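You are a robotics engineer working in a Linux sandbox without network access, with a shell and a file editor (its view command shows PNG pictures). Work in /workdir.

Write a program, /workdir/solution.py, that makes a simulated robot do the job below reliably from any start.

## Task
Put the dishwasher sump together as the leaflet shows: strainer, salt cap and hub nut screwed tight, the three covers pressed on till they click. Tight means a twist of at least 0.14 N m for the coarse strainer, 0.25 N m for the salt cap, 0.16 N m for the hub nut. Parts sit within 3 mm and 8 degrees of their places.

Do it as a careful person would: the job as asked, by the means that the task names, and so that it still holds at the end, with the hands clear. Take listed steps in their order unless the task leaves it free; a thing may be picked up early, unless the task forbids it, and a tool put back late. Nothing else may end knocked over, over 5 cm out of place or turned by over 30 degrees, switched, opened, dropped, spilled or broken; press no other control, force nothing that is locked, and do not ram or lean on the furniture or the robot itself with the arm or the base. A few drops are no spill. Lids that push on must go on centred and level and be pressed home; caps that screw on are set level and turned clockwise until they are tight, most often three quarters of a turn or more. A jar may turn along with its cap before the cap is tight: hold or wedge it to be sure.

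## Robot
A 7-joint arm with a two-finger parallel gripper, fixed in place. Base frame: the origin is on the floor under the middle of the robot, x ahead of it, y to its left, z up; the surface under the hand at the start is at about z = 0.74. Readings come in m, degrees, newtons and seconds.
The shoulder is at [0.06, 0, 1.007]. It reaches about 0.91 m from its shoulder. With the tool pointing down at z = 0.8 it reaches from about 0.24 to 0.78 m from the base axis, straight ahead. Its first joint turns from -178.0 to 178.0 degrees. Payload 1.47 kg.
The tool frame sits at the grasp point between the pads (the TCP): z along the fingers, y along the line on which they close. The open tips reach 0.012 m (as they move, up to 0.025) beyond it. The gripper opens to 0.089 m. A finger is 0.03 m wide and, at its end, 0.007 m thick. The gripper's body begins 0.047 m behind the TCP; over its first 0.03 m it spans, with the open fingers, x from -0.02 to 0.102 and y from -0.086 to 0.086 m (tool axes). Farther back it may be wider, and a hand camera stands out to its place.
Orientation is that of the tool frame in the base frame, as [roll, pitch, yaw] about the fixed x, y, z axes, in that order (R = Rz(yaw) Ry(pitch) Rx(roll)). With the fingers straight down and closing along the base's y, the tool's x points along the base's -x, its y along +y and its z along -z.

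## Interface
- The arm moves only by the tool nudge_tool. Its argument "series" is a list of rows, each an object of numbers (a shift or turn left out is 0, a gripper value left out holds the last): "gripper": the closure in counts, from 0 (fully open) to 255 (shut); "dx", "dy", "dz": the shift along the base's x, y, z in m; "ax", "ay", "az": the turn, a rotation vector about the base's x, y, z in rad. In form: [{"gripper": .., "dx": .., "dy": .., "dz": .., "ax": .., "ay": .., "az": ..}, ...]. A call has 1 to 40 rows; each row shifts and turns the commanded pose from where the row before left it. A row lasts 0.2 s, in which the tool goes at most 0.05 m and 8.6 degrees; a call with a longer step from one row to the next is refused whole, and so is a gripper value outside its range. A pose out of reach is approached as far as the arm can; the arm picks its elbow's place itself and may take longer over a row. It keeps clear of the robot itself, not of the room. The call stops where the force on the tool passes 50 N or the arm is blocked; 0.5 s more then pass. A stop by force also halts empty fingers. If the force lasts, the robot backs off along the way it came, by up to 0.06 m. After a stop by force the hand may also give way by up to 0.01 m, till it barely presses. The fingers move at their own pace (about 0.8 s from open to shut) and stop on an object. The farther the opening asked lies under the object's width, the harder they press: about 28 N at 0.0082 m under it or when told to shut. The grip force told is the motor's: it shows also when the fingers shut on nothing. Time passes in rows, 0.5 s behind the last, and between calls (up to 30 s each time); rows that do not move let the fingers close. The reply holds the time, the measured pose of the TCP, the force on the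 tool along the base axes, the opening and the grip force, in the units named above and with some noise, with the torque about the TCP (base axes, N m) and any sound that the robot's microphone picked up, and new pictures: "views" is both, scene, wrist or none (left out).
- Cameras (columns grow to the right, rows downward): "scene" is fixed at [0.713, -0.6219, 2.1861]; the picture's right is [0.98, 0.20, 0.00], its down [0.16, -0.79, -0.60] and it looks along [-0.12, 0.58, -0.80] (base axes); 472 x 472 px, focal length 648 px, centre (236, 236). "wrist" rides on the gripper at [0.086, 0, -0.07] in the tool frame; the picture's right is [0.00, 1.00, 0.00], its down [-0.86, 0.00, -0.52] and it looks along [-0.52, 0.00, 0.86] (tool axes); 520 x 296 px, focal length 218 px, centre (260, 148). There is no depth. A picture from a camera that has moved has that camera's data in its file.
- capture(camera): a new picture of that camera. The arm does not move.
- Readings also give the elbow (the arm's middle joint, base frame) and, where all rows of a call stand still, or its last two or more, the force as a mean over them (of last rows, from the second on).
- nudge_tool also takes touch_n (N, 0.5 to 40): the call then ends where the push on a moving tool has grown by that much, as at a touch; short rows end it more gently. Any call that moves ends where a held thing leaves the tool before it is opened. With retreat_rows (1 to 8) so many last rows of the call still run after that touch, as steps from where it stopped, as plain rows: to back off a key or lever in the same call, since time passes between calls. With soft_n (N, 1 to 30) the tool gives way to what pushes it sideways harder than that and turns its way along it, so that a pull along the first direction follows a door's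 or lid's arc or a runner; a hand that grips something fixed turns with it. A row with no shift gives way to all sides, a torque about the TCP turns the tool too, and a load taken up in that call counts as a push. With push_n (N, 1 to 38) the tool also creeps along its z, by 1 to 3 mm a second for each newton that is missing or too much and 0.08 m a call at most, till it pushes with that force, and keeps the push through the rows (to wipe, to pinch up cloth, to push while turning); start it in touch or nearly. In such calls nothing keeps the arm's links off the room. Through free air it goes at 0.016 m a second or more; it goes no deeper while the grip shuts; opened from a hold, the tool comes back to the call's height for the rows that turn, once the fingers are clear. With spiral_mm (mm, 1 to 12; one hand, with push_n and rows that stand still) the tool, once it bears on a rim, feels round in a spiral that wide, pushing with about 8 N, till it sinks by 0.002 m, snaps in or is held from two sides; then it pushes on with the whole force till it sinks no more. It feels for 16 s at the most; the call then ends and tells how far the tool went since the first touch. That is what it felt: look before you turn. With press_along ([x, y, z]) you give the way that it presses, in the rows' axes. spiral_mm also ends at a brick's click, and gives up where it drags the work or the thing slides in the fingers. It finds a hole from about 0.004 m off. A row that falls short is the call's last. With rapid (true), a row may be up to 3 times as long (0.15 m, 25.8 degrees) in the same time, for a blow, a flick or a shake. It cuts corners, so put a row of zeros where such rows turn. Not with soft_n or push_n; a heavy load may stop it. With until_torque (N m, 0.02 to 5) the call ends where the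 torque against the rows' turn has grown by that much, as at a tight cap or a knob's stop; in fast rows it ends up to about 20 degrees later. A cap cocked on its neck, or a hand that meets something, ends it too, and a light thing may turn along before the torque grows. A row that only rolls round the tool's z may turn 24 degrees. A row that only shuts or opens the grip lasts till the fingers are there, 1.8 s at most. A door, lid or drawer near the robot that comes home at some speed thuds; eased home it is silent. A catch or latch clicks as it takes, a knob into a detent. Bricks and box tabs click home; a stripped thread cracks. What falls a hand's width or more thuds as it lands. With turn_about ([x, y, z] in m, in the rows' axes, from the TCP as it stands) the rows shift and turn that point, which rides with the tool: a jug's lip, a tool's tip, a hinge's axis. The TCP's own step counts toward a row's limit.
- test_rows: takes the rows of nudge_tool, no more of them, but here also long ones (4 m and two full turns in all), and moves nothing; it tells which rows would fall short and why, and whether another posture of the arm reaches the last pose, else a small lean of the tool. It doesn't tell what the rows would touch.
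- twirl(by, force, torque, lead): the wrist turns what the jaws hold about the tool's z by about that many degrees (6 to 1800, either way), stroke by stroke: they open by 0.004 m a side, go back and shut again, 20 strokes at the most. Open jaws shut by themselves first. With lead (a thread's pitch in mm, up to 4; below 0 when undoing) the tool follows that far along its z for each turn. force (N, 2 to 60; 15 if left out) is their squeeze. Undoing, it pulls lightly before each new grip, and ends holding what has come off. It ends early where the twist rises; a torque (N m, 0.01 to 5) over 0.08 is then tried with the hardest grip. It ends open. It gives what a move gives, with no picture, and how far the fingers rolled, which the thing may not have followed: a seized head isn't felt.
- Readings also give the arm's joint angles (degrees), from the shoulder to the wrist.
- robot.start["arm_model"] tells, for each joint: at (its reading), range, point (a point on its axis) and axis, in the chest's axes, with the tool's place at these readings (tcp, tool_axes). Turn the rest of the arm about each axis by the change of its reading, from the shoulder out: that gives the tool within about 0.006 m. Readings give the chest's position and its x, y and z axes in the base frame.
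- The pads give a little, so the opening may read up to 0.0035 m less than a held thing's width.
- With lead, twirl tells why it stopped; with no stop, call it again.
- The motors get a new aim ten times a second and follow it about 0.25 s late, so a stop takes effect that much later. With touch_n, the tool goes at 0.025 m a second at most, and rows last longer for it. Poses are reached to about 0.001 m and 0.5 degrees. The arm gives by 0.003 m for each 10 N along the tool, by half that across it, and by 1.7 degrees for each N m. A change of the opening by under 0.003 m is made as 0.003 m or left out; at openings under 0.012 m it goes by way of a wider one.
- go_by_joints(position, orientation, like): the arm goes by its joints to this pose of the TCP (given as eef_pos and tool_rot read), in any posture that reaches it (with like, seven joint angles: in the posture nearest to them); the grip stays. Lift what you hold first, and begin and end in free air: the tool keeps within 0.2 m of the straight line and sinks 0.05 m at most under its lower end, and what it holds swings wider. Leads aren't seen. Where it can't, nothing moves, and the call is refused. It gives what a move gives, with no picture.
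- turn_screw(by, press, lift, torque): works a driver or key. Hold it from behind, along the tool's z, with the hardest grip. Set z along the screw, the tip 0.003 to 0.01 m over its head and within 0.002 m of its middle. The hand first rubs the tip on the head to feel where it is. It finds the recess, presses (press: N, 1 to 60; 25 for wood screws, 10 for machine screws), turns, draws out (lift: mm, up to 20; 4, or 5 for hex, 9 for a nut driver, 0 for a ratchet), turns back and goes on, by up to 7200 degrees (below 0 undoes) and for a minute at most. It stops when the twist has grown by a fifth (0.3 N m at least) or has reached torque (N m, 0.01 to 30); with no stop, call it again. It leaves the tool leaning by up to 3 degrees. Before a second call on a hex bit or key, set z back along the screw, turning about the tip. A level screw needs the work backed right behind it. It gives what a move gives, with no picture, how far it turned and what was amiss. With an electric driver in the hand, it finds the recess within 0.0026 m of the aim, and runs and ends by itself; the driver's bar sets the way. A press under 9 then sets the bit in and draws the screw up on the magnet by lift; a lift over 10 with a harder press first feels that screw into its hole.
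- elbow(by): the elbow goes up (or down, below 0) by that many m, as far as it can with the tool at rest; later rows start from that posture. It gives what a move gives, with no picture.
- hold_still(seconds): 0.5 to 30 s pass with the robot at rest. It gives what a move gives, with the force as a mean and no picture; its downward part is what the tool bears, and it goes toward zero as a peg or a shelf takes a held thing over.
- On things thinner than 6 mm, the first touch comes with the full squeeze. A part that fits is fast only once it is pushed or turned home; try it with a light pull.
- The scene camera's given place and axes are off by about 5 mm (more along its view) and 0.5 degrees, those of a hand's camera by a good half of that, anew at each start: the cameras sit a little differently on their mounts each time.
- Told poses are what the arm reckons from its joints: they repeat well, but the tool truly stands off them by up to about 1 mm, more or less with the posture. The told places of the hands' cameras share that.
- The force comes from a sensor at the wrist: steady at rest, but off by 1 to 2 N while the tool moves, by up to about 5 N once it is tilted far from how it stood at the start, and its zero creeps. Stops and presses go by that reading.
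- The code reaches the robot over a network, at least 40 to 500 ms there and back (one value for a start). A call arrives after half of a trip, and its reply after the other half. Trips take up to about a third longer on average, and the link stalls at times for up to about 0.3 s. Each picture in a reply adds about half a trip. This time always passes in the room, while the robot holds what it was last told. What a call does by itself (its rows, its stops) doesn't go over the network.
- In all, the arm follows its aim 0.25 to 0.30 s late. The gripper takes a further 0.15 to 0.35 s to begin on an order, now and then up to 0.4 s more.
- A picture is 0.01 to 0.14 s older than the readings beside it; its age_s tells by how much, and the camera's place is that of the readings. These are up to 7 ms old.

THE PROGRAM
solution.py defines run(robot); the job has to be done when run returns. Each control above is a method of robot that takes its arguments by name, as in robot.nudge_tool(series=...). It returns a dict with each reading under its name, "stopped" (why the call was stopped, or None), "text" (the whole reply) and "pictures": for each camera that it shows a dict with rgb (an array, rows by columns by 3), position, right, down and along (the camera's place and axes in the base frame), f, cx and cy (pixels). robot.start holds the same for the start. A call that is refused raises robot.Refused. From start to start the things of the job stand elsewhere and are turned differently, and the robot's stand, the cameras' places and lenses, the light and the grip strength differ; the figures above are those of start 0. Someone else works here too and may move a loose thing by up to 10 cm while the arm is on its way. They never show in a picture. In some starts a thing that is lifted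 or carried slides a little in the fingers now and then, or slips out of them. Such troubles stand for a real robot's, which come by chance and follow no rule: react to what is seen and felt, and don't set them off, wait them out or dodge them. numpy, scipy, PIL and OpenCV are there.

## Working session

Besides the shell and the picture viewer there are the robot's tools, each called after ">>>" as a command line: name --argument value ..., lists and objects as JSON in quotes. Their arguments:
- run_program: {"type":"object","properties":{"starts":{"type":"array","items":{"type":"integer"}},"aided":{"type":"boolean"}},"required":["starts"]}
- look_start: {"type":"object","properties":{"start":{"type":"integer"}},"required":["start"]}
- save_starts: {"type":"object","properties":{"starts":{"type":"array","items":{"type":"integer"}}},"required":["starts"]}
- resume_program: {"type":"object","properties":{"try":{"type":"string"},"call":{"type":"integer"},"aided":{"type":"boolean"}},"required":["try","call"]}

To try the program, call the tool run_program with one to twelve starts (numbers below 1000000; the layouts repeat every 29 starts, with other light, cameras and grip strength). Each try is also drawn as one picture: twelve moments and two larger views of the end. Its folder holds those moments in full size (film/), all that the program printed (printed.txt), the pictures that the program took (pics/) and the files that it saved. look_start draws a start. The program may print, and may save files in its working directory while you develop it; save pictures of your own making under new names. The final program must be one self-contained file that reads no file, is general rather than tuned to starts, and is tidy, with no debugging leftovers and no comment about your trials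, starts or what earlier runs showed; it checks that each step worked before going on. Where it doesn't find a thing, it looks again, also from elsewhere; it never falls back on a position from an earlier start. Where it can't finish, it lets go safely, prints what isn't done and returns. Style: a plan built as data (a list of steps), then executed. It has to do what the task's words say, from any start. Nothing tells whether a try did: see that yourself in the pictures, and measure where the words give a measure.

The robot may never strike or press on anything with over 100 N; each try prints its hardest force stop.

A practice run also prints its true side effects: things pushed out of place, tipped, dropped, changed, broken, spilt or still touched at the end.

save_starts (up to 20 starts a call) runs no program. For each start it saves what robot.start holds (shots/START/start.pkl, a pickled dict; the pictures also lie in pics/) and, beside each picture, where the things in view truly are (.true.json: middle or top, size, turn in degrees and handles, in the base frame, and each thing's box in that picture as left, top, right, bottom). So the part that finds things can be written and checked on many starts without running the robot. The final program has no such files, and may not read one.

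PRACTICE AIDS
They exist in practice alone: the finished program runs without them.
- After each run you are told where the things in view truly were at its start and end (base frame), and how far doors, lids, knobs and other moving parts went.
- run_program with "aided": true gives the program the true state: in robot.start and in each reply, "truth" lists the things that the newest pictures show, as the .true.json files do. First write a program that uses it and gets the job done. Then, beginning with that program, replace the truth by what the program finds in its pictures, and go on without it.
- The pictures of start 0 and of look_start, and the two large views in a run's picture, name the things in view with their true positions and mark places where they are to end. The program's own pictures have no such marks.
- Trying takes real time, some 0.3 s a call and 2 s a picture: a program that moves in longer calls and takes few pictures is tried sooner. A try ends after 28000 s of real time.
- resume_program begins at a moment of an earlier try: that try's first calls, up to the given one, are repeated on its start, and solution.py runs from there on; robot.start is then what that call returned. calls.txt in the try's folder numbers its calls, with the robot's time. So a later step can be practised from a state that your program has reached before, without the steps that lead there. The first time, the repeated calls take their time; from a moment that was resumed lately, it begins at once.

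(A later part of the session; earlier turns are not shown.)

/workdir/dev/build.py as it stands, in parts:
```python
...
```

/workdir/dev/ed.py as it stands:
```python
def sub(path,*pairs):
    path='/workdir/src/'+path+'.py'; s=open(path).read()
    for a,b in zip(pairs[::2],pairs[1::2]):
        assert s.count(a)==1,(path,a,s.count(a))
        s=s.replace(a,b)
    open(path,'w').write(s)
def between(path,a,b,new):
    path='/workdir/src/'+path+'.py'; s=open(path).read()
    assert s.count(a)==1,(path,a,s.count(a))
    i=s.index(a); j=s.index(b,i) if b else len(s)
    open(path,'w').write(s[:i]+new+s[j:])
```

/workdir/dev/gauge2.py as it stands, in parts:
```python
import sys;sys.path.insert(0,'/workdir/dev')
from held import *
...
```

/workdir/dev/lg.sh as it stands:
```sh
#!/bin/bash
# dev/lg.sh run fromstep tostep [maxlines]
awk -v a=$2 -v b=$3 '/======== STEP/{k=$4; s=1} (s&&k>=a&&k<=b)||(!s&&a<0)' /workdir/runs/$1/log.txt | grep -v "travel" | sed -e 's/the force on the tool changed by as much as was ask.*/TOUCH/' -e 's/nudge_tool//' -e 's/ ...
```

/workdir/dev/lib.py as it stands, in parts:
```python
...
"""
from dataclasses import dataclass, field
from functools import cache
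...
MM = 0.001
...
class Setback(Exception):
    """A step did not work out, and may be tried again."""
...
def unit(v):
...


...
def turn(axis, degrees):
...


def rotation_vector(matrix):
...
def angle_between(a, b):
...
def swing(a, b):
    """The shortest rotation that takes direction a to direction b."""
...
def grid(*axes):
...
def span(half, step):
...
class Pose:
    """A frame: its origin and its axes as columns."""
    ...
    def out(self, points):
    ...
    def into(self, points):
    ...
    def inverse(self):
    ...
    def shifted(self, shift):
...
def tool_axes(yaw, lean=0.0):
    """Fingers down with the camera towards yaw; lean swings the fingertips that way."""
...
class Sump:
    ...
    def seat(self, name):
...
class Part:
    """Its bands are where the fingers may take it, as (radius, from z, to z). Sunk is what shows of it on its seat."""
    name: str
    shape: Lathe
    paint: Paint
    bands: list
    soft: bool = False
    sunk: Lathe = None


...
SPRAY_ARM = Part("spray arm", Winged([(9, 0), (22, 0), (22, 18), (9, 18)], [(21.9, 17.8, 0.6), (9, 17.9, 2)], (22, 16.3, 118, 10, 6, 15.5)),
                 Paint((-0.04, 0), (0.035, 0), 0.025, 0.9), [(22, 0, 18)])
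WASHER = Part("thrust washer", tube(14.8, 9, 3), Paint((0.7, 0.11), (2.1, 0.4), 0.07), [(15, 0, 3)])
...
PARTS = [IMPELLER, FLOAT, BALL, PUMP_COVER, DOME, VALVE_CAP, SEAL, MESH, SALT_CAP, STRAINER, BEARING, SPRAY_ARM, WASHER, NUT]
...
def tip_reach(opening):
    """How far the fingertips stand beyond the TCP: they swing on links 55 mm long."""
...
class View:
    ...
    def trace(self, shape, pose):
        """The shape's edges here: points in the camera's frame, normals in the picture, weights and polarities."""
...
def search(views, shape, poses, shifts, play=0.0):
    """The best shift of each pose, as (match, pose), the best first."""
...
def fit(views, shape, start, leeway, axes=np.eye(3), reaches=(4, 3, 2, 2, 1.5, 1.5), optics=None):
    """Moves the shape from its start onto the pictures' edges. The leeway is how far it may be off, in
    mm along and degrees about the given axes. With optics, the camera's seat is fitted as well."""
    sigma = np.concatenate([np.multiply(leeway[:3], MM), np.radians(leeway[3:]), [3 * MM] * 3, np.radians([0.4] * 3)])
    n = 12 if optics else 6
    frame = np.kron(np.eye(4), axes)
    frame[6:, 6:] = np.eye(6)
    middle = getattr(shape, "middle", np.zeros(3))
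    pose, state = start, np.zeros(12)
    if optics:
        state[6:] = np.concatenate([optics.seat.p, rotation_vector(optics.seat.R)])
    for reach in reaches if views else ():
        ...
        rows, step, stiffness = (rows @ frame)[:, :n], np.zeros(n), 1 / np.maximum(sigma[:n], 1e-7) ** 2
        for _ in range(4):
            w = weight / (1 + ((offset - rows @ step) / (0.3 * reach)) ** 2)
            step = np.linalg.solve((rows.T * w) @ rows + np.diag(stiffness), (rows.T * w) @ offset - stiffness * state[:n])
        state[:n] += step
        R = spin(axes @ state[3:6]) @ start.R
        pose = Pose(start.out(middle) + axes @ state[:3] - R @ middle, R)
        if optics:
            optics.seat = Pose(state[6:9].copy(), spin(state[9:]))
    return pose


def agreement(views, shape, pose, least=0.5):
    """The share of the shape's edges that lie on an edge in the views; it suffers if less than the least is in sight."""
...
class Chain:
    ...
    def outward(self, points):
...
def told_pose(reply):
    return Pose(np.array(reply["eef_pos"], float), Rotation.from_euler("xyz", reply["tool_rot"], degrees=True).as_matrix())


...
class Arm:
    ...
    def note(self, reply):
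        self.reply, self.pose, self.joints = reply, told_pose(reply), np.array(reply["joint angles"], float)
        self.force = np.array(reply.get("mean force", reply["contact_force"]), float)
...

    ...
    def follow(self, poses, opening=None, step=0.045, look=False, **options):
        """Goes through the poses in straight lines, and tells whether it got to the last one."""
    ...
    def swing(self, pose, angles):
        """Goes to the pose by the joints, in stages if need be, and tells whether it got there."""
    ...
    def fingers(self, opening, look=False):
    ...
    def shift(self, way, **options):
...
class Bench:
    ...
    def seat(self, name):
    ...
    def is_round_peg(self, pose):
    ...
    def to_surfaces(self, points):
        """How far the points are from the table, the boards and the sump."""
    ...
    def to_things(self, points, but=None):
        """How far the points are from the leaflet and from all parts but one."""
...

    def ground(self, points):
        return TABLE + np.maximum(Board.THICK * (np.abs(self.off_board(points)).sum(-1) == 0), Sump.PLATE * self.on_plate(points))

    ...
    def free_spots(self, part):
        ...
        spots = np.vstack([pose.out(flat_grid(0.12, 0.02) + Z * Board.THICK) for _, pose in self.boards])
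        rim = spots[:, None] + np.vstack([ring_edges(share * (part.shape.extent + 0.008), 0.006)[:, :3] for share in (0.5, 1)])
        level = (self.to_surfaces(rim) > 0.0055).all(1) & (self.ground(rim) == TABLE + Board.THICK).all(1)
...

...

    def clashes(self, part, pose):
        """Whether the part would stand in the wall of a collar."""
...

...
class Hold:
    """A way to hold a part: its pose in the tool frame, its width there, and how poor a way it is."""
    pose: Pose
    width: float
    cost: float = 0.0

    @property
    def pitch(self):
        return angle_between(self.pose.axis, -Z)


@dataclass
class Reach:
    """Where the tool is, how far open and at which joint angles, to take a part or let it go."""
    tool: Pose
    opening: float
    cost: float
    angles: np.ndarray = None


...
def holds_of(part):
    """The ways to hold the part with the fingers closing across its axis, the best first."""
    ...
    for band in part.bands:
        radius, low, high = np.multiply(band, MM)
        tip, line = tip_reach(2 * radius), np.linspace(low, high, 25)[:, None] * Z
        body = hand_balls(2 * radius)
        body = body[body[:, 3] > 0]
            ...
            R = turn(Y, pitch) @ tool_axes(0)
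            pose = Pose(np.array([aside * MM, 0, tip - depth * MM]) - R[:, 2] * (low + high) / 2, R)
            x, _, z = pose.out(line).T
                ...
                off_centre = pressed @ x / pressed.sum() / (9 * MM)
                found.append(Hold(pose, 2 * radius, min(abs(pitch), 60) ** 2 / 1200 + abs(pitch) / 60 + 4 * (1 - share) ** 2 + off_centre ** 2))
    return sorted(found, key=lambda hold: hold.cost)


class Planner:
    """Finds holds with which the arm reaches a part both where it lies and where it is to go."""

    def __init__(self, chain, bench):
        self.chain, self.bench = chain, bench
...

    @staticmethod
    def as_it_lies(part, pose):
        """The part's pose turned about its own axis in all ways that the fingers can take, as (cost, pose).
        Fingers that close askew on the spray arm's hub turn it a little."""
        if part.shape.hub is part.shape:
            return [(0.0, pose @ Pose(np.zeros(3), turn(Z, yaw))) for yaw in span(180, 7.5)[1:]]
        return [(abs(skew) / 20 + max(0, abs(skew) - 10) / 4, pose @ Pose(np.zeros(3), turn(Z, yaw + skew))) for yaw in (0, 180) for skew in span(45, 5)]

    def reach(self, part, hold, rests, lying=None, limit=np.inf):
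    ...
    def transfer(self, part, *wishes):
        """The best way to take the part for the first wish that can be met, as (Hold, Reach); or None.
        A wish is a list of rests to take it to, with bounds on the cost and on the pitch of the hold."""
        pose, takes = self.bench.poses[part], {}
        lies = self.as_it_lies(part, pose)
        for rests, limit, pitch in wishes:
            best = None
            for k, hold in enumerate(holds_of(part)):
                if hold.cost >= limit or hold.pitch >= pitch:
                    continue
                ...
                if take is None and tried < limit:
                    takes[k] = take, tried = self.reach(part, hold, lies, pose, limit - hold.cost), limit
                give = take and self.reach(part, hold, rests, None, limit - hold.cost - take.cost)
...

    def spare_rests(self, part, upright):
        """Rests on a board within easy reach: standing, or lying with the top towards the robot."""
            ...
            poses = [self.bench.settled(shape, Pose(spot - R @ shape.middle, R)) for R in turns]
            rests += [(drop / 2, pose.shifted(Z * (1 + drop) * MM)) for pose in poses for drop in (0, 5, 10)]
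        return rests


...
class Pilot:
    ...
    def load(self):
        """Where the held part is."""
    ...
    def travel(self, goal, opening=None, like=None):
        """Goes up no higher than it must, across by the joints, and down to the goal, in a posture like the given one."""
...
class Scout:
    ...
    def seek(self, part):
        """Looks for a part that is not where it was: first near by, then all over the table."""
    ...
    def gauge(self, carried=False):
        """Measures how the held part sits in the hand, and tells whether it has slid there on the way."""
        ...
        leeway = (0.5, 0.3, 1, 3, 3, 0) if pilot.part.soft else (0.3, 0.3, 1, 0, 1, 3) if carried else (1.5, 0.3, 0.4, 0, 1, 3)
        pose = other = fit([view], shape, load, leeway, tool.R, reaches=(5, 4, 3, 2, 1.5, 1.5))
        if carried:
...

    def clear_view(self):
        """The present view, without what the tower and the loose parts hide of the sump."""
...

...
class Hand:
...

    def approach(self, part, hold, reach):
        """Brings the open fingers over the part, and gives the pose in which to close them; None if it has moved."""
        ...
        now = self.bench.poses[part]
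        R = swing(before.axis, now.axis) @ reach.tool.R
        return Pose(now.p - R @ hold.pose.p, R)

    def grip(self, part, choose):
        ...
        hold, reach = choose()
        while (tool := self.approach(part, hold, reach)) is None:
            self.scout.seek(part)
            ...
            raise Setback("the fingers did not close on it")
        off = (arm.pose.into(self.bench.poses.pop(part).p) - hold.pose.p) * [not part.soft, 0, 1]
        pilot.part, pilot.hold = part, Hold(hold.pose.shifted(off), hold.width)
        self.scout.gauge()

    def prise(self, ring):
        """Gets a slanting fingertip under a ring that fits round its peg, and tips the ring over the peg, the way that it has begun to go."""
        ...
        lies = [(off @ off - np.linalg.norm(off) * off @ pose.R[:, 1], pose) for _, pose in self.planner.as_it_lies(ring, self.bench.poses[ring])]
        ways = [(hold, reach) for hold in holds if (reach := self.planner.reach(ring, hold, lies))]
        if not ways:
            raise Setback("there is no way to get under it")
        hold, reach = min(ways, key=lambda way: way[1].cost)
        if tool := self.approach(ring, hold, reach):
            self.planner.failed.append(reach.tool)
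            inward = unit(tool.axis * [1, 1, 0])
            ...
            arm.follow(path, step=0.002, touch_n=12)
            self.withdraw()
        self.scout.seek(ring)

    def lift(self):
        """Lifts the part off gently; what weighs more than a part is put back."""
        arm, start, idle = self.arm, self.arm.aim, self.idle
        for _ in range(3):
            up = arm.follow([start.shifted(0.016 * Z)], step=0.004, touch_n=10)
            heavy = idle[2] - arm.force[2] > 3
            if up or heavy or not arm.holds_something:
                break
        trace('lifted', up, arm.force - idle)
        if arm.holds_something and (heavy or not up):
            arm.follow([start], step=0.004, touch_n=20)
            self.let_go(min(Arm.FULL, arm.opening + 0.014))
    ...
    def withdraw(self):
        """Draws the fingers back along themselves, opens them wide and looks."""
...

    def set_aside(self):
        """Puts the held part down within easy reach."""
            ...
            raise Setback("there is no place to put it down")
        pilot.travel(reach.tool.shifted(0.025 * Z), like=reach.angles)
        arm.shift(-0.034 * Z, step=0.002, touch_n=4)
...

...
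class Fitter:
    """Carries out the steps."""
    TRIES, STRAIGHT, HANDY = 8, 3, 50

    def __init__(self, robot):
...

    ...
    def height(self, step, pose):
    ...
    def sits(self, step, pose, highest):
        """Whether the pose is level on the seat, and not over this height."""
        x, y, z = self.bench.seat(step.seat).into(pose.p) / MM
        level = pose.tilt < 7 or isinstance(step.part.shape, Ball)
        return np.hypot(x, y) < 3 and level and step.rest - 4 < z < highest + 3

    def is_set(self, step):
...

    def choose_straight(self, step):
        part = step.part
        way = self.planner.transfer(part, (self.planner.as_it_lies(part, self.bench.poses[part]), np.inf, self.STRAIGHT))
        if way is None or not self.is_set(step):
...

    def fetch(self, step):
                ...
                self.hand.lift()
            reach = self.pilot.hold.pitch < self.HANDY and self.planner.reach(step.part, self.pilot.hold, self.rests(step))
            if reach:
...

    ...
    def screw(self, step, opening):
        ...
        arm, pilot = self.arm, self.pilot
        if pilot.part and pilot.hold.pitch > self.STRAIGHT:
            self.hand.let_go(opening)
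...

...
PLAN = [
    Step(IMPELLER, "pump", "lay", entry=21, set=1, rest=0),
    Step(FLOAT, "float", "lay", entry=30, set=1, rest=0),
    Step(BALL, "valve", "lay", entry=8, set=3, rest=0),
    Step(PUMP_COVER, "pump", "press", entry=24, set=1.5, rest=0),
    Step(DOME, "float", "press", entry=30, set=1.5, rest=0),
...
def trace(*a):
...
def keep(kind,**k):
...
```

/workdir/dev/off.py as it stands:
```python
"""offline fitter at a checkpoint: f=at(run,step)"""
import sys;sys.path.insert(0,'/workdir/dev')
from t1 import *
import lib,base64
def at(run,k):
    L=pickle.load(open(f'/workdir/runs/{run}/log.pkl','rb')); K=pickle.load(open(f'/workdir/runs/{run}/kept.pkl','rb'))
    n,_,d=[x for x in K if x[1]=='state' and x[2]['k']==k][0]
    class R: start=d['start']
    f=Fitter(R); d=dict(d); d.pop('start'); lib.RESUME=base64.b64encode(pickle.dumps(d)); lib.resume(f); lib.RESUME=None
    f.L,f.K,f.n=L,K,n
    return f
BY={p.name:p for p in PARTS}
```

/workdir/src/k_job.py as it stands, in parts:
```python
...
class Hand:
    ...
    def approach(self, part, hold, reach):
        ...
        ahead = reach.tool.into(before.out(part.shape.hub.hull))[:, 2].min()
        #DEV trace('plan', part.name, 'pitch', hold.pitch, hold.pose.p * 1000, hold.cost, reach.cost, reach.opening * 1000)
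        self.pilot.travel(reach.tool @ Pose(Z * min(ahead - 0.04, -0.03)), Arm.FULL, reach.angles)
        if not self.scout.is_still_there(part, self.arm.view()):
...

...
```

```bash
cd /workdir && cat > /tmp/e3.py <<'EOF'
import sys;sys.path.insert(0,'/workdir/dev')
from ed import *
between('j_scout','''        pose = other = fit([view], shape, load, leeway''','    def clear_view','''        pose = fit([view], shape, load, leeway, tool.R, reaches=(5, 4, 3, 2, 1.5, 1.5))
        #DEV first = pose
        if carried:
            pads = tool @ Pose(Z * (tip_reach(pilot.hold.width) - 0.008))
            turned = [pads @ Pose(np.zeros(3), turn(Y, pitch)) @ pads.inverse() @ load for pitch in span(30, 5)]
            ways = [(0.0, pose)]
            for sideways, play in ((0, 0.5), (0.012, 3)):
                rough = search([view], shape, turned, grid(span(sideways, MM), [0], span(0.012, MM) + 0.004) @ tool.R.T, 0.5 * MM)
                ways += [(0.08, fit([view], shape, way, (play, 0.3, 3, 0, 5, 5), tool.R)) for _, way in rough[:3]]
            doubts = [doubt + abs((way.out(shape.middle) - load.out(shape.middle)) @ tool.R[:, 0]) / 0.025 + angle_between(way.axis, load.axis) / 125
                      - agreement([view], shape, way) for doubt, way in ways]
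            pose = ways[np.argmin(doubts)][1]
        slid = np.linalg.norm(pose.p - load.p) > 3 * MM or angle_between(pose.axis, load.axis) > 8
        #DEV trace('gauge', pilot.part.name, agreement([view], shape, pose), tool.into(pose.p) * 1000 - pilot.hold.pose.p * 1000, np.degrees(rotation_vector((tool.inverse() @ pose).R @ pilot.hold.pose.R.T)), 'other' * (pose is not first), 'SLID' * bool(slid))
        #DEV keep('gauge', name=pilot.part.name, before=pilot.load, after=first, other=pose)
        pilot.hold = Hold(tool.inverse() @ pose, pilot.hold.width)
        return slid

''')
EOF
python /tmp/e3.py; python dev/build.py dev/rec.py; ls runs/032_start53/film | head -20; dev/lg.sh 032_start53 11 11 14; dev/lg.sh 032_start36 11 11 40
```

```text
00_0s.png
01_25s.png
02_93s.png
03_121s.png
04_152s.png
05_213s.png
06_267s.png
07_378s.png
08_504s.png
09_631s.png
10_867s.png
11_939s.png
[252] ======== STEP 11 spray arm clock 635.60
[256] board 0.40 0.66 [2.2 1. -0.] 0.00
[256] seen spray arm 0.65 [895.3 -12.7 746.7] 6.23
[260] board 0.64 0.74 [-3.4 -3.7 -0.] 0.03
[260] seen spray arm 0.63 [894.7 -13. 747.2] 8.48
[264] board 0.64 0.74 [-3.6 -3.5 -0.] 0.11
[264] seen spray arm 0.65 [895.1 -12.7 747.1] 7.01
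[268] board 0.66 0.77 [-3.7 -3.1 -0.] 0.02
[268] seen spray arm 0.67 [895.1 -12.6 746.4] 6.70
[268] SETBACK spray arm there is no way to take it
[275] board 0.71 0.74 [-0.1 -0.4 -0.] 0.18
[275] seen spray arm 0.65 [894.8 -12.7 746.9] 7.58
[279] board 0.70 0.75 [0.2 -0.3 -0.] 0.18
[279] seen spray arm 0.64 [895.4 -12.8 746.8] 6.02
[280] ======== STEP 11 spray arm clock 748.00
[280] plan spray arm pitch 15.00 [-2.3 0. 29.6] 1.34 0.55 88.00
[282] close look spray arm 0.11 [0.2 -0.7 2.8] 18.37 17.51
[287] board 0.57 0.70 [-1.5 -0.3 -0.] 0.20
[287] seen spray arm 0.75 [765.9 -40.2 740.] 0.00
[287] plan spray arm pitch 15.00 [-14.3 0. 31.1] 3.16 10.73 88.00
[289] close look spray arm 0.70 [-0.4 -0. -0.1] 0.00 0.00
[292] gripped [-4.1 -2. 6.4] 44.00 44.00 27.50 [-0.1 -0.9 4.8]
[292] gauge spray arm 0.60 [1.5 0.6 0.6] [9.4 -0.2 -35.5] 
[293] lifted True [1.5 -1.5 -0.4]
[295] go_by_joints {} -> [504.4 347.6 954.7] F [-0.2, 0.3, -0.1] Tz -0.02 w 17.20 2.10 ['stopped: the held thing left the tool; the commanded pose is now the measured one'] the held thing le
[295] SETBACK spray arm the arm stopped on its way (the held thing left the tool; the commanded pose is now the measured one)
[302] board 0.38 0.69 [-2.4 5.4 0.] 1.12
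[302] seen spray arm 0.75 [465. 320.4 777.9] 0.00
[306] board 0.80 0.85 [-0.6 0.4 0.] 0.06
[306] board 0.69 0.72 [2. 1.7 0.] 0.18
[306] seen spray arm 0.79 [465.1 320.9 778.] 0.00
[310] board 0.79 0.84 [-0.6 -0.3 0.] 0.02
[310] board 0.67 0.76 [1.9 1.8 0.] 0.20
[310] seen spray arm 0.77 [465.1 320.4 777.9] 0.00
[314] board 0.75 0.84 [-0.6 0.4 0.] 0.08
[314] board 0.67 0.75 [1.9 1.7 0.] 0.20
[314] seen spray arm 0.79 [465. 320.7 778.] 0.00
[318] board 0.84 0.85 [2.3 -2.6 -0.] 0.12
[318] board 0.68 0.73 [1.9 1.7 0.] 0.18
[318] seen spray arm 0.78 [465.2 320.7 777.9] 0.00
[318] SETBACK spray arm there is no way to take it
[325] board 0.76 0.85 [2. -2.6 -0.] 0.06
[325] board 0.66 0.77 [1.9 1.8 0.] 0.15
[325] seen spray arm 0.80 [465. 320.7 777.9] 0.00
[329] board 0.79 0.87 [2.1 -2.6 -0.] 0.06
[329] board 0.74 0.73 [2.5 -2.1 0.] 0.00
[329] seen spray arm 0.80 [465.1 320.7 777.9] 0.00
[333] board 0.75 0.87 [2. -2.8 -0.] 0.10
[333] board 0.74 0.71 [-1.9 -1.7 -0.] 0.02
[333] seen spray arm 0.80 [465. 320.7 777.9] 0.00
[337] board 0.84 0.67 [-0.9 1.1 -0.] 0.79
[337] board 0.75 0.76 [0.2 -0.1 0.] 0.04
[337] seen spray arm 0.79 [465.1 320.4 777.9] 0.00
[337] SETBACK spray arm there is no way to take it
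```

```bash
cd /workdir && python dev/pics.py 032_start53 254,256 1.6 2 && cp v/a.png v/b.png && python dev/pics.py 032_start36 289,302 1.6 2 && python -c "
from PIL import Image
a,b=Image.open('v/b.png'),Image.open('v/a.png'); c=Image.new('RGB',(max(a.width,b.width),a.height+b.height)); c.paste(a,(0,0)); c.paste(b,(0,a.height)); c.save('v/a.png')"
```

```text
2
2
```

View /workdir/v/a.png

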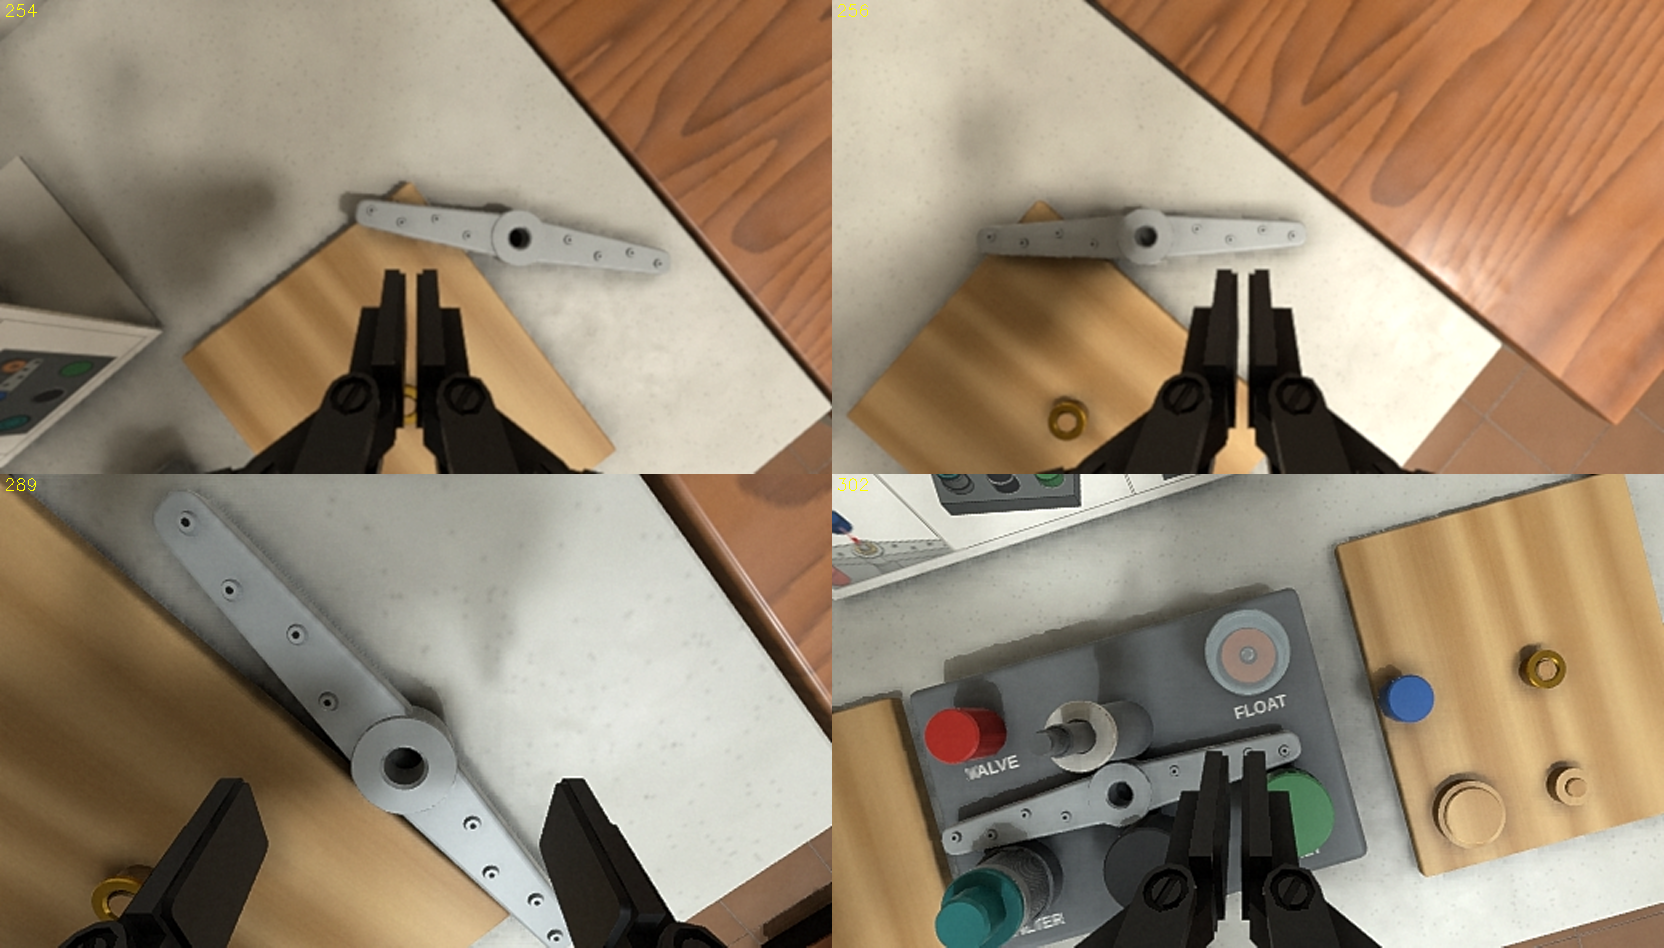

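```bash
cd /workdir && cat > /tmp/e4.py <<'EOF'
import sys;sys.path.insert(0,'/workdir/dev')
from ed import *
sub('c_parts','''    """Its bands are where the fingers may take it, as (radius, from z, to z). Sunk is what shows of it on its seat."""''',
'''    """Its bands are where the fingers may take it, as (half width, from z, to z) and, off its axis, x. Sunk is what shows of it on its seat."""''',
'[(22, 0, 18)])','[(22, 0, 18), (15.2, 6, 15.5, 53), (15.2, 6, 15.5, -53)])')
sub('h_grips','''    """A way to hold a part: its pose in the tool frame, its width there, and how poor a way it is."""
    pose: Pose
    width: float
    cost: float = 0.0
''','''    """A way to hold a part: its pose in the tool frame, its width there, how poor a way it is, and how far out on a wing."""
    pose: Pose
    width: float
    cost: float = 0.0
    wing: float = 0.0
''','''        radius, low, high = np.multiply(band, MM)
        tip, line = tip_reach(2 * radius), np.linspace(low, high, 25)[:, None] * Z
''','''        radius, low, high, wing = np.multiply([*band, 0][:4], MM)
        tip, line = tip_reach(2 * radius), np.linspace(low, high, 25)[:, None] * Z + wing * X
''','''- R[:, 2] * (low + high) / 2, R)''','''- R @ line.mean(0), R)''',
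'''                found.append(Hold(pose, 2 * radius, min(abs(pitch), 60) ** 2 / 1200 + abs(pitch) / 60 + 4 * (1 - share) ** 2 + off_centre ** 2))
''','''                cost = min(abs(pitch), 60) ** 2 / 1200 + abs(pitch) / 60 + 4 * (1 - share) ** 2 + off_centre ** 2
                found.append(Hold(pose, 2 * radius, cost, wing))
''','''    def as_it_lies(part, pose):
''','''    def as_it_lies(part, pose, wing=0.0):
''','''        Fingers that close askew on the spray arm's hub turn it a little."""''','''        Fingers that close askew on the spray arm turn it a little, about where they take it."""''',
'''        return [(abs(skew) / 20 + max(0, abs(skew) - 10) / 4, pose @ Pose(np.zeros(3), turn(Z, yaw + skew))) for yaw in (0, 180) for skew in span(45, 5)]
''','''        return [(abs(skew) / 20 + max(0, abs(skew) - 10) / 4, pose @ Pose(turn(Z, yaw) @ X * wing, turn(Z, yaw + skew)) @ Pose(-wing * X))
                for yaw in (0, 180) for skew in span(45, 5)]
''','''        A wish is a list of rests to take it to, with bounds on the cost and on the pitch of the hold."""
        pose, takes = self.bench.poses[part], {}
        lies = self.as_it_lies(part, pose)
        for rests, limit, pitch in wishes:
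''','''        A wish is a list of rests to take it to, a bound on the cost, and a test of the hold."""
        pose, takes = self.bench.poses[part], {}
        lies = {wing: self.as_it_lies(part, pose, wing) for wing in {hold.wing for hold in holds_of(part)}}
        for rests, limit, suits in wishes:
''','if hold.cost >= limit or hold.pitch >= pitch:','if hold.cost >= limit or not suits(hold):','self.reach(part, hold, lies, pose, limit - hold.cost), limit','self.reach(part, hold, lies[hold.wing], pose, limit - hold.cost), limit',
'''        return angle_between(self.pose.axis, -Z)
''','''        return angle_between(self.pose.axis, -Z)

    def is_straight(self):
        return self.pitch < 3

    def is_handy(self):
        return self.pitch < 50 and not self.wing

    def is_central(self):
        return not self.wing
''','''    def spare_rests(''','''    def rake(self, part):
        """The best Reach for a corner of the shut fingertips behind a flat part or a wing, with a free lane to draw it along; or None."""
        bench, shape, pose, lanes = self.bench, part.shape, self.bench.poses[part], []
        winged = shape.hub is not shape
        tops, radius, depth = ([[x, 0, shape.wing[-1]] for x in (0.08, -0.08)], 0.016, 0.007) if winged else ([Z * shape.height], shape.radius, shape.height - 1.5 * MM)
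        for top in tops:
            near = pose.out(shape.hull[np.linalg.norm(shape.hull - top, axis=1) < 0.045])
            for yaw in span(180, 10)[1:]:
                lane = Pose(pose.out(top), turn(Z, yaw))
                swept = near - np.linspace(0, self.DRAW + 0.005, 12)[:, None, None] * lane.R[:, 0]
                free = bench.to_surfaces(swept).min() > -2 * MM and bench.to_things(swept, part).min() > 3 * MM and bench.is_on_table(swept).all()
                if free and not (winged and abs(lane.R[:, 0] @ pose.R[:, 0]) > 0.5):
                    lanes.append((3 * (1 - lane.R[:, 0] @ self.chain.outward(lane.p)) + np.ptp(bench.ground(swept)) / 0.012 - lane.p[2] / 0.01, lane))
        ways = []
        for lean in (15, 30, 45, 55, 62, 68):
            R = tool_axes(0, lean)
            corner = np.array([radius + depth * np.tan(np.radians(lean)) + 4 * MM, 0, -depth])
            tool = Pose(corner - R @ [-0.015, 0, tip_reach(0.004)], R)
            ways.append(self.reach(part, Hold(tool.inverse(), 0.004), [(cost + lean / 30, lane) for cost, lane in lanes]))
        return min(filter(None, ways), key=lambda reach: reach.cost, default=None)

    def spare_rests(''','''    """Finds holds with which the arm reaches a part both where it lies and where it is to go."""
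''','''    """Finds holds with which the arm reaches a part both where it lies and where it is to go."""
    DRAW = 0.065
''')
sub('g_world','''    def ground(self''','''    def is_on_table(self, points):
        return self.sump_pose.into(points)[..., 1] > -0.22

    def ground(self''')
sub('k_job','''    def approach(self, part, hold, reach):''','''    def approach(self, part, reach):''',
"""        #DEV trace('plan', part.name, 'pitch', hold.pitch, hold.pose.p * 1000, hold.cost, reach.cost, reach.opening * 1000)
""","""        #DEV trace('plan', part.name, 'lean', 180 - reach.tool.tilt, reach.tool.into(before.p) * 1000, reach.cost, reach.opening * 1000)
""",'''        R = swing(before.axis, now.axis) @ reach.tool.R
        return Pose(now.p - R @ hold.pose.p, R)
''','''        return Pose(now.p, swing(before.axis, now.axis)) @ reach.tool.shifted(-before.p)
''','while (tool := self.approach(part, hold, reach)) is None:','while (tool := self.approach(part, reach)) is None:',
'''        off = (arm.pose.into(self.bench.poses.pop(part).p) - hold.pose.p) * [not part.soft, 0, 1]
        pilot.part, pilot.hold = part, Hold(hold.pose.shifted(off), hold.width)
        self.scout.gauge()
''','''        off = (arm.pose.into(tool.out(hold.pose.p)) - hold.pose.p) * [not part.soft, 0, 1]
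        pilot.part, pilot.hold = part, replace(hold, pose=hold.pose.shifted(off))
        del self.bench.poses[part]
        if hold.is_central():
            self.scout.gauge()
''','''        ways = [(hold, reach) for hold in holds if (reach := self.planner.reach(ring, hold, lies))]
        if not ways:
            raise Setback("there is no way to get under it")
        hold, reach = min(ways, key=lambda way: way[1].cost)
        if tool := self.approach(ring, hold, reach):
''','''        reach = min(filter(None, (self.planner.reach(ring, hold, lies) for hold in holds)), key=lambda way: way.cost, default=None)
        if reach is None:
            raise Setback("there is no way to get under it")
        if tool := self.approach(ring, reach):
''','''            self.withdraw()
        self.scout.seek(ring)
''','''            self.withdraw()

    def rake(self, part):
        """Sets a corner of the shut fingertips down behind a flat part or a wing, and draws it to where it may be gripped."""
        arm, reach = self.arm, self.planner.rake(part)
        if tool := reach and self.approach(part, reach):
            self.planner.failed.append(reach.tool)
            arm.fingers(0.004)
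            arm.follow([tool.shifted(0.015 * Z)], step=0.02)
            if not arm.shift(-0.018 * Z, step=0.002, touch_n=3):
                arm.shift(MM * Z)
            arm.shift(-Planner.DRAW * unit(tool.axis * [1, 1, 0]), step=0.004, touch_n=6)
            arm.shift(0.025 * Z, step=0.01)
''','    TRIES, STRAIGHT, HANDY = 8, 3, 50\n','    TRIES = 8\n',
'''        way = self.planner.transfer(part, (self.planner.as_it_lies(part, self.bench.poses[part]), np.inf, self.STRAIGHT))''','''        way = self.planner.transfer(part, (self.planner.as_it_lies(part, self.bench.poses[part]), np.inf, Hold.is_straight))''',
'self.pilot.hold.pitch < self.HANDY and','self.pilot.hold.is_handy() and','pilot.part and pilot.hold.pitch > self.STRAIGHT:','pilot.part and not pilot.hold.is_straight():')
between('k_job','''        for _ in range(4):
            if part.soft and self.bench.is_round_peg''','    def choose_straight','''        for _ in range(4):
            if part.soft and self.bench.is_round_peg(self.bench.poses[part]):
                self.hand.prise(part)
            elif way := planner.transfer(part, (rests, 3 if step.lead else 0, Hold.is_straight), (rests, 9, Hold.is_handy), (planner.spare_rests(part, True), np.inf, bool),
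                                         (rests, np.inf, Hold.is_central), (planner.spare_rests(part, False), np.inf, bool)):
                return way
            elif part.shape.height < 0.02:
                self.hand.rake(part)
            self.scout.seek(part)
        raise Setback("there is no way to take it")

''')
sub('j_scout','pilot.hold = Hold(tool.inverse() @ pose, pilot.hold.width)','pilot.hold = replace(pilot.hold, pose=tool.inverse() @ pose)')
sub('a_head','from dataclasses import dataclass, field','from dataclasses import dataclass, field, replace')
EOF
python /tmp/e4.py; python dev/build.py dev/rec.py; cat > /tmp/t5.py <<'EOF'
import sys;sys.path.insert(0,'/workdir/dev')
from off import *
import time
f=at('032_start53',11); t=time.time(); print(len(holds_of(SPRAY_ARM)), sum(h.wing!=0 for h in holds_of(SPRAY_ARM)))
r=f.planner.rake(SPRAY_ARM); print(r and (r.tool.p, r.tool.axis, r.cost), f.bench.poses[SPRAY_ARM].p, time.time()-t)
step=PLAN[11]; P=f.planner
w=P.transfer(SPRAY_ARM,(f.rests(step),9,Hold.is_handy),(P.spare_rests(SPRAY_ARM,True),np.inf,bool)); print(w and (w[0].pitch,w[0].wing,w[0].cost,w[1].cost), time.time()-t)
print('table y', [ (p.name, (f.bench.sump_pose.into(q.p)*1000).round()) for p,q in f.bench.poses.items() if p in PARTS[-3:]], [(f.bench.sump_pose.into(q.p)*1000).round() for _,q in f.bench.boards])
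EOF
python /tmp/t5.py
```

```text
3441 2361
(array([ 0.91, -0.09,  0.78]), array([ 0.71,  0.  , -0.71]), np.float64(-73.67285003546185)) [ 0.89 -0.01  0.75] 0.7045917510986328
None 1.5468707084655762
table y [('spray arm', array([478.,  88.,   7.])), ('thrust washer', array([334.,  35.,  21.])), ('hub nut', array([ 383., -154.,   -0.]))] [array([326.,  35.,  -0.]), array([-302.,  -56.,   -0.])]
```

```bash
cd /workdir && cat > /tmp/t6.py <<'EOF'
import sys;sys.path.insert(0,'/workdir/dev')
from off import *
f=at('032_start53',11); bench=f.bench; part=SPRAY_ARM; shape=part.shape; pose=bench.poses[part]; print(pose.tilt)
for x in (0.08,-0.08):
    top=np.array([x,0,shape.wing[-1]]); near=pose.out(shape.hull[np.linalg.norm(shape.hull-top,axis=1)<0.045]); print(pose.out(top)*1000, bench.to_surfaces(near).min()*1000)
    for yaw in (-30,-20,-10,0,10,20,30):
        lane=Pose(pose.out(top),turn(Z,yaw)); swept=near-np.linspace(0,0.07,12)[:,None,None]*lane.R[:,0]
        print('  ',yaw,round(bench.to_surfaces(swept).min()*1000,1),round(bench.to_things(swept,part).min()*1000,1),np.ptp(bench.ground(swept)))
t=[t for t in f.L[f.n][2]['truth'] if t['name']=='spray arm']; print(t)
print([t for t in f.L[256][2]['truth'] if t['name']=='spray arm'])
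EOF
python /tmp/t6.py
```

```text
7.813533612508647
[897.12  66.36 768.3 ] 4.293746989652878
   -30 2.4 45.2 0.01200000000000001
   -20 2.4 41.1 0.01200000000000001
   -10 2.4 39.8 0.01200000000000001
   0 2.4 39.9 0.01200000000000001
   10 2.4 42.0 0.01200000000000001
   20 2.4 46.4 0.01200000000000001
   30 2.8 52.8 0.01200000000000001
[889.8  -93.13 757.85] 4.606394668507208
   -30 -0.2 288.6 0.01200000000000001
   -20 0.1 299.3 0.01200000000000001
   -10 0.8 311.0 0.01200000000000001
   0 4.6 323.1 0.0
   10 4.6 331.8 0.0
   20 4.6 332.5 0.0
   30 4.6 332.5 0.0
[{'name': 'spray arm', 'centre': [0.895, -0.013, 0.756], 'size': [0.256, 0.044, 0.018], 'yaw': 85.0, 'tilt': 5, 'foot_top_z': [0.738, 0.775]}]
[{'name': 'spray arm', 'centre': [0.895, -0.013, 0.756], 'size': [0.256, 0.044, 0.018], 'yaw': 85.0, 'tilt': 5, 'foot_top_z': [0.738, 0.775]}]
```

```bash
cd /workdir && python - <<'EOF'
import sys;sys.path.insert(0,'/workdir/dev')
from ed import *
sub('h_grips',"- lane.p[2] / 0.01, lane))","+ (pose.p[2] + 0.03 - lane.p[2]) / 0.005, lane))")
sub('g_world','[..., 1] > -0.22','[..., 1] > -0.2')
EOF
python dev/resume.py 032_start53 11 12
```

```text
call 252
```

>>> resume_program --try "032_start53" --call 252 --aided true

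```text
start 53: the program ran to its end; ended at 766 s after 58 calls; force stops 0; side effects: none; picture: runs/035_start53/film.png
truly, at the start (base frame, m): dishwasher sump middle [0.516, 0.298, 0.811], turned -50.0 degrees; valve ball middle [0.307, 0.653, 0.762], turned -69.0 degrees; pump impeller middle [0.416, 0.536, 0.764], turned -162.0 degrees; mesh filter middle [0.406, 0.153, 0.759], turned -147.0 degrees; flood float middle [0.189, 0.31, 0.751], turned -54.0 degrees; salt cap seal middle [0.626, 0.059, 0.763], turned -47.0 degrees; bearing ring middle [0.682, -0.002, 0.763], turned -47.0 degrees; spray arm middle [0.892, -0.013, 0.757], turned 87.0 degrees; thrust washer middle [0.752, 0.062, 0.762], turned -47.0 degrees; valve cap middle [0.222, 0.549, 0.766], turned -44.0 degrees; pump cover middle [0.276, 0.497, 0.767], turned -44.0 degrees; coarse strainer middle [0.127, 0.548, 0.768], turned -129.0 degrees; float dome middle [0.317, 0.424, 0.772], turned 53.0 degrees; salt cap middle [0.794, 0.175, 0.763], turned 79.0 degrees; hub nut middle [0.642, -0.095, 0.75], turned 132.0 degrees; sump parts board middle [0.279, 0.494, 0.748], turned -44.0 degrees
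truly, at the end (base frame, m): dishwasher sump middle [0.516, 0.298, 0.811], turned -51.0 degrees; mesh filter middle [0.414, 0.343, 0.797], turned -129.0 degrees; flood float middle [0.626, 0.259, 0.789], turned -99.0 degrees; salt cap seal middle [0.541, 0.189, 0.78], turned 5.0 degrees; spray arm middle [0.543, 0.32, 0.856], turned 137.0 degrees; thrust washer middle [0.756, 0.064, 0.762], turned -48.0 degrees; valve cap middle [0.499, 0.413, 0.792], turned -79.0 degrees; pump cover middle [0.471, 0.261, 0.794], turned -101.0 degrees; coarse strainer middle [0.414, 0.343, 0.807], turned -164.0 degrees; float dome middle [0.626, 0.259, 0.798], turned 17.0 degrees; salt cap middle [0.541, 0.189, 0.793], turned -59.0 degrees; hub nut middle [0.642, -0.095, 0.75], turned 132.0 degrees; sump leaflet middle [0.713, 0.489, 0.873], turned -45.0 degrees; sump parts board middle [0.279, 0.494, 0.748], turned -44.0 degrees; dishtowel middle [0.404, 0.695, 0.768], its own corners [[0.359, 0.679, 0.741], [0.338, 0.743, 0.766], [0.327, 0.709, 0.768], [0.516, 0.639, 0.754]], 16% lying open; spray arm board middle [0.751, 0.07, 0.752], turned -48.0 degrees
spray arm: the arm stopped on its way (stopped in row 4: the held thing left the tool; the commanded pose is now the measured one)
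spray arm: there is no place to put it down
spray arm: there is no place to put it down
spray arm: there is no place to put it down
```

```bash
cd /workdir && dev/lg.sh 035_start53 -1 20 60
```

```text
[0] ======== STEP 11 spray arm clock 635.60
[0] plan spray arm lean 45.00 [-47.6 78.7 11.2] 5.17 18.00
[3] close look spray arm 0.34 [1. 1. 1.5] 8.52 7.81
[13] board 1.30 1.71 [-1.3 -2.4 -0.] 0.05
[13] seen spray arm 0.68 [888.3 -19.4 747.2] 7.08
[13] plan spray arm lean 41.77 [-10.4 0. 25.8] 1.58 88.00
[15] close look spray arm 0.74 [-0.6 -0.8 1.9] 5.05 7.08
[18] gripped [0. -0.2 -0.] 43.70 44.00 27.60 [-1.1 0.7 -0.7]
[18] gauge spray arm 0.72 [0.5 -0.4 -0.] [-7.4 -0.2 7.] 
[19] lifted True [-0.1 -0. -0.8]
[20] {} -> [868.1 -13.8 926.5] F [-1.0, 0.4, -0.7] Tz 0.03 w 0.00 2.90 [] row 4: the held thing left the tool; the commanded pose is 
[20] SETBACK spray arm the arm stopped on its way (stopped in row 4: the held thing left the tool; the commanded pose is now the measured one)
[27] board 1.65 1.69 [-0.2 -0.1 -0.] 0.15
[27] seen spray arm 0.67 [896.4 -7.2 746.7] 5.17
[27] plan spray arm lean 47.34 [-11.1 -0. 22.9] 4.41 88.00
[29] close look spray arm 0.75 [0.3 -0.5 3.] 5.38 5.17
[32] gripped [-0.7 -0.4 0.7] 43.10 44.00 27.00 [-1.4 1.1 0.6]
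[32] gauge spray arm 0.73 [1.2 -0.3 0.1] [-9.5 -0.2 7.5] 
[33] lifted True [0. -0.2 -0.9]
[33] SETBACK spray arm there is no place to put it down
[34] SETBACK spray arm there is no place to put it down
[35] {'touch_n': 10} -> [888.7 -2.5 827.5] F [-1.37, 0.64, -0.75] Tz 0.03 w 30.00 1.10 [] row 8: the held thing left the tool; the commanded pose is 
[35] SETBACK spray arm there is no place to put it down
[42] board 1.69 1.72 [0.3 -0.3 -0.] 0.05
[42] seen spray arm 0.67 [880.2 -30.2 747.1] 5.35
[42] plan spray arm lean 41.11 [-10.4 0. 25.8] 1.36 88.00
[44] close look spray arm 0.73 [1.8 0.5 1.8] 9.36 5.35
[47] gripped [-0.6 -0.2 0.4] 44.80 44.00 27.70 [-1. 0.7 -0.7]
[47] gauge spray arm 0.67 [0.5 -1. 0.1] [-6.4 -0. 7.7] 
[48] lifted True [0.1 -0.1 -0.8]
[51] gauge spray arm 0.72 [0.1 -0.4 0.5] [-0. 0.3 0.6] 
[51] sump now 0.85 [-0.4 -1.5 0.] 0.23
[53] {'touch_n': 4} -> [534.5 325.9 894.8] F [-1.0, 0.8, -1.5] Tz -0.01 w 43.10 25.10 [] row 12: TOUCH
[53] down spray arm 90.06 [0.3 0.4] [-1. 0.8 -1.5]
[55] {'touch_n': 4} -> [534.6 326.5 893.] F [1.4, 1.3, -0.1] Tz 0.02 w 43.10 24.90 [] row 5: TOUCH
[55] down spray arm 88.33 [0.7 1.2] [1.4 1.3 -0.1]
[58] sump now 0.75 [0.7 0. 0.] -0.27
[58] ON SEAT spray arm 0.67 0.67 [1.3 0.4 70.1] 2.52
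[58] ======== STEP 12 thrust washer clock 766.30
[58] wall 82.81 cpu 14.22 pics 18
```

```bash
cd /workdir && python - <<'EOF'
import sys;sys.path.insert(0,'/workdir/dev')
from ed import *
sub('g_world','share * (part.shape.extent + 0.008)','share * (part.shape.hub.extent + 0.008)',
'''    def clashes(self, part, pose):''','''    def has_room(self, part, pose):
        hull = pose.out(part.shape.hull)
        return self.to_surfaces(hull).min() > -MM and self.to_things(hull, part).min() > 4 * MM

    def clashes(self, part, pose):''')
sub('h_grips','for pose in poses for drop in (0, 5, 10)]','for pose in poses if self.bench.has_room(part, pose) for drop in (0, 5, 10)]')
between('k_job','    def set_aside','        pilot.travel(reach.tool.shifted(0.025','''    def spare_place(self):
        """The Reach for putting the held part down within easy reach, or None."""
        planner, part, hold = self.planner, self.pilot.part, self.pilot.hold
        return planner.reach(part, hold, planner.spare_rests(part, True)) or planner.reach(part, hold, planner.spare_rests(part, False))

    def set_aside(self):
        arm, pilot, reach = self.arm, self.pilot, self.spare_place()
        if reach is None:
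            raise Setback("there is no place to put it down")
''')
sub('k_job','''            reach = self.pilot.hold.is_handy() and self.planner.reach(step.part, self.pilot.hold, self.rests(step))
            if reach:
''','''            reach = self.pilot.hold.is_central() and self.planner.reach(step.part, self.pilot.hold, self.rests(step))
            if reach and (self.pilot.hold.is_handy() or not self.hand.spare_place()):
''')
EOF
python dev/resume.py 032_start36 11 12
```

```text
call 280
```

>>> resume_program --try "032_start36" --call 302 --aided true

```text
start 36: the program ran to its end; ended at 959 s after 63 calls; force stops 0; side effects: none; picture: runs/036_start36/film.png
truly, at the start (base frame, m): dishwasher sump middle [0.477, 0.321, 0.811], turned -45.0 degrees; valve ball middle [0.375, 0.601, 0.75], turned 141.0 degrees; pump impeller middle [0.124, 0.634, 0.752], turned -89.0 degrees; mesh filter middle [0.288, 0.432, 0.771], turned -172.0 degrees; flood float middle [0.238, 0.677, 0.763], turned -63.0 degrees; salt cap seal middle [0.573, 0.083, 0.763], turned -46.0 degrees; bearing ring middle [0.632, 0.023, 0.763], turned -46.0 degrees; spray arm middle [0.759, -0.031, 0.756], turned -146.0 degrees; thrust washer middle [0.699, 0.09, 0.762], turned -46.0 degrees; valve cap middle [0.183, 0.572, 0.766], turned -45.0 degrees; pump cover middle [0.236, 0.519, 0.767], turned -45.0 degrees; coarse strainer middle [0.492, 0.569, 0.767], turned -55.0 degrees; float dome middle [0.275, 0.614, 0.772], turned -45.0 degrees; salt cap middle [0.513, 0.004, 0.751], turned -66.0 degrees; hub nut middle [0.626, 0.173, 0.762], turned -37.0 degrees; sump parts board middle [0.24, 0.515, 0.748], turned -45.0 degrees
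truly, at the end (base frame, m): dishwasher sump middle [0.475, 0.32, 0.811], turned -45.0 degrees; mesh filter middle [0.369, 0.355, 0.797], turned 172.0 degrees; flood float middle [0.588, 0.291, 0.789], turned -116.0 degrees; spray arm middle [0.5, 0.344, 0.856], turned -45.0 degrees; thrust washer middle [0.697, 0.088, 0.762], turned -45.0 degrees; valve cap middle [0.447, 0.433, 0.792], turned -78.0 degrees; pump cover middle [0.434, 0.279, 0.794], turned -98.0 degrees; coarse strainer middle [0.369, 0.355, 0.807], turned -8.0 degrees; float dome middle [0.588, 0.292, 0.798], turned -83.0 degrees; salt cap middle [0.51, 0.214, 0.793], turned 152.0 degrees; hub nut middle [0.624, 0.171, 0.762], turned -37.0 degrees; sump leaflet middle [0.687, 0.539, 0.873], turned -43.0 degrees; sump parts board middle [0.24, 0.515, 0.748], turned -45.0 degrees; spray arm board middle [0.692, 0.094, 0.752], turned -45.0 degrees; dishtowel middle [0.369, 0.731, 0.768], its own corners [[0.324, 0.714, 0.741], [0.302, 0.779, 0.766], [0.292, 0.744, 0.768], [0.48, 0.675, 0.754]], 16% lying open
spray arm: the arm stopped on its way (None)
```

```bash
cd /workdir && dev/lg.sh 036_start36 -1 20 60
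```

```text
[0] ======== STEP 11 spray arm clock 813.30
[0] plan spray arm lean 20.17 [-2.3 -0. 29.6] 0.55 88.00
[1] SETBACK spray arm the arm stopped on its way (None)
[4] plan spray arm lean 20.17 [-2.3 -0. 29.6] 0.55 88.00
[6] close look spray arm 0.09 [0.4 0.6 -2.] 16.99 17.51
[11] board 1.30 1.55 [-3.3 1.8 -0.] 0.74
[11] seen spray arm 0.12 [593.3 -74.5 740.] 0.00
[31] seen spray arm 0.71 [464.8 320.7 777.8] 0.00
[31] plan spray arm lean 0.00 [-57. -0. 29.4] 0.58 44.40
[33] close look spray arm 0.67 [-0.3 0.1 0.2] 0.00 0.00
[36] gripped [-0.2 -0.1 -0.] 30.40 30.40 28.10 [-0.2 0.4 -0.1]
[37] lifted True [0.2 -0.1 -0.8]
[41] {'touch_n': 4} -> [198.2 513.3 781.7] F [0.0, 0.3, -0.6] Tz -0.02 w 30.00 27.90 [] row 16: TOUCH
[49] board 1.55 1.60 [0.8 1.1 -0.] 0.25
[49] seen spray arm 0.78 [183.6 453.2 752.] 0.00
[49] plan spray arm lean 0.00 [-0. 0. 28.4] 0.00 88.00
[51] close look spray arm 0.65 [-0.6 -0.6 -0.] 0.00 0.00
[54] gripped [-0. 0.3 -0.4] 44.00 44.00 27.60 [-0.1 0.2 -0.2]
[54] gauge spray arm 0.61 [0.5 0.9 -0.] [0. 0.9 0.1] 
[55] lifted True [0.2 0. -0.6]
[58] gauge spray arm 0.63 [0.2 -1. 2.2] [-0. -0.5 -0.2] 
[58] sump now 0.80 [-0.2 0.4 -0.] -0.13
[60] down spray arm 69.42 [-0.6 0.1] [-0.4 0.6 -0.7]
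[63] sump now 0.81 [-0.1 0.3 -0.] 0.08
[63] ON SEAT spray arm 0.76 0.76 [0.8 -0.7 68.3] 0.37
[63] ======== STEP 12 thrust washer clock 959.10
[63] wall 115.06 cpu 21.32 pics 25
```

```bash
cd /workdir && python - <<'EOF'
import sys;sys.path.insert(0,'/workdir/dev')
from ed import *
sub('k_job','''        """Whether the pose is level on the seat, and not over this height."""
        x, y, z = self.bench.seat(step.seat).into(pose.p) / MM
        level = pose.tilt < 7 or isinstance(step.part.shape, Ball)
        return np.hypot(x, y) < 3 and level and step.rest - 4 < z < highest + 3
''','''        """Whether the pose is level on the seat and not over this height, with any wings along the plate."""
        seat, shape = self.bench.seat(step.seat), step.part.shape
        x, y, z = seat.into(pose.p) / MM
        level = pose.tilt < 7 or isinstance(shape, Ball)
        in_line = shape.hub is shape or abs(angle_between(pose.R[:, 0], seat.R[:, 1]) - 90) < 5
        return np.hypot(x, y) < 3 and level and in_line and step.rest - 4 < z < highest + 3
''')
import pickle
L=pickle.load(open('runs/036_start36/log.pkl','rb'))
for n in (0,1,2): print(L[n][0],{k:(v if k!='series' else (len(v),v[0])) for k,v in L[n][1].items()},L[n][2]['eef_pos'],L[n][2]['tool_rot'],L[n][2]['joint angles'],L[n][2]['text'][-200:] if n==1 else '')
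EOF
head -3 runs/036_start36/log.txt | cut -c1-200; grep -c "stopped on its way (None)" runs/03[0-2]*/log.txt runs/027*/log.txt | grep -v ":0"
```

```text
start {} [0.5219, 0.259, 0.9346] [179.9, -30.9, 29.5] [30.3, -1.5, -1.1, 137.8, 0.0, 12.8, -0.2] 
nudge_tool {'series': (3, {'dx': 0.0, 'dy': 0.0, 'dz': 0.02488768174402134, 'ax': 0.0, 'ay': 0.0, 'az': 0.0})} [0.5216, 0.2588, 0.9595] [179.9, -30.9, 29.5] [30.2, -4.3, -0.9, 136.2, -0.1, 17.2, -0.2]  17.2, -0.2]
elbow: [0.087, 0.0151, 1.303]
joints allow a turn about the tool's z of: [180.0, -180.0]
chest position: [0.0, -0.0, 1.007]
chest axes: [[1.0, 0.0, 0.0], [0.0, 1.0, 0.0], [0.0, 0.0, 1.0]]
nudge_tool {'series': (3, {'gripper': 203})} [0.5216, 0.2587, 0.9593] [179.9, -30.9, 29.5] [30.2, -4.3, -0.9, 136.2, -0.1, 17.1, -0.2] 
[0] ======== STEP 11 spray arm clock 813.30
[0] plan spray arm lean 20.17 [-2.3 -0.  29.6] 0.55 88.00
[0] travel [758.3 -50.7 807.3] at 0.94
runs/027_start36/log.txt:1
runs/027_start41/log.txt:1
```

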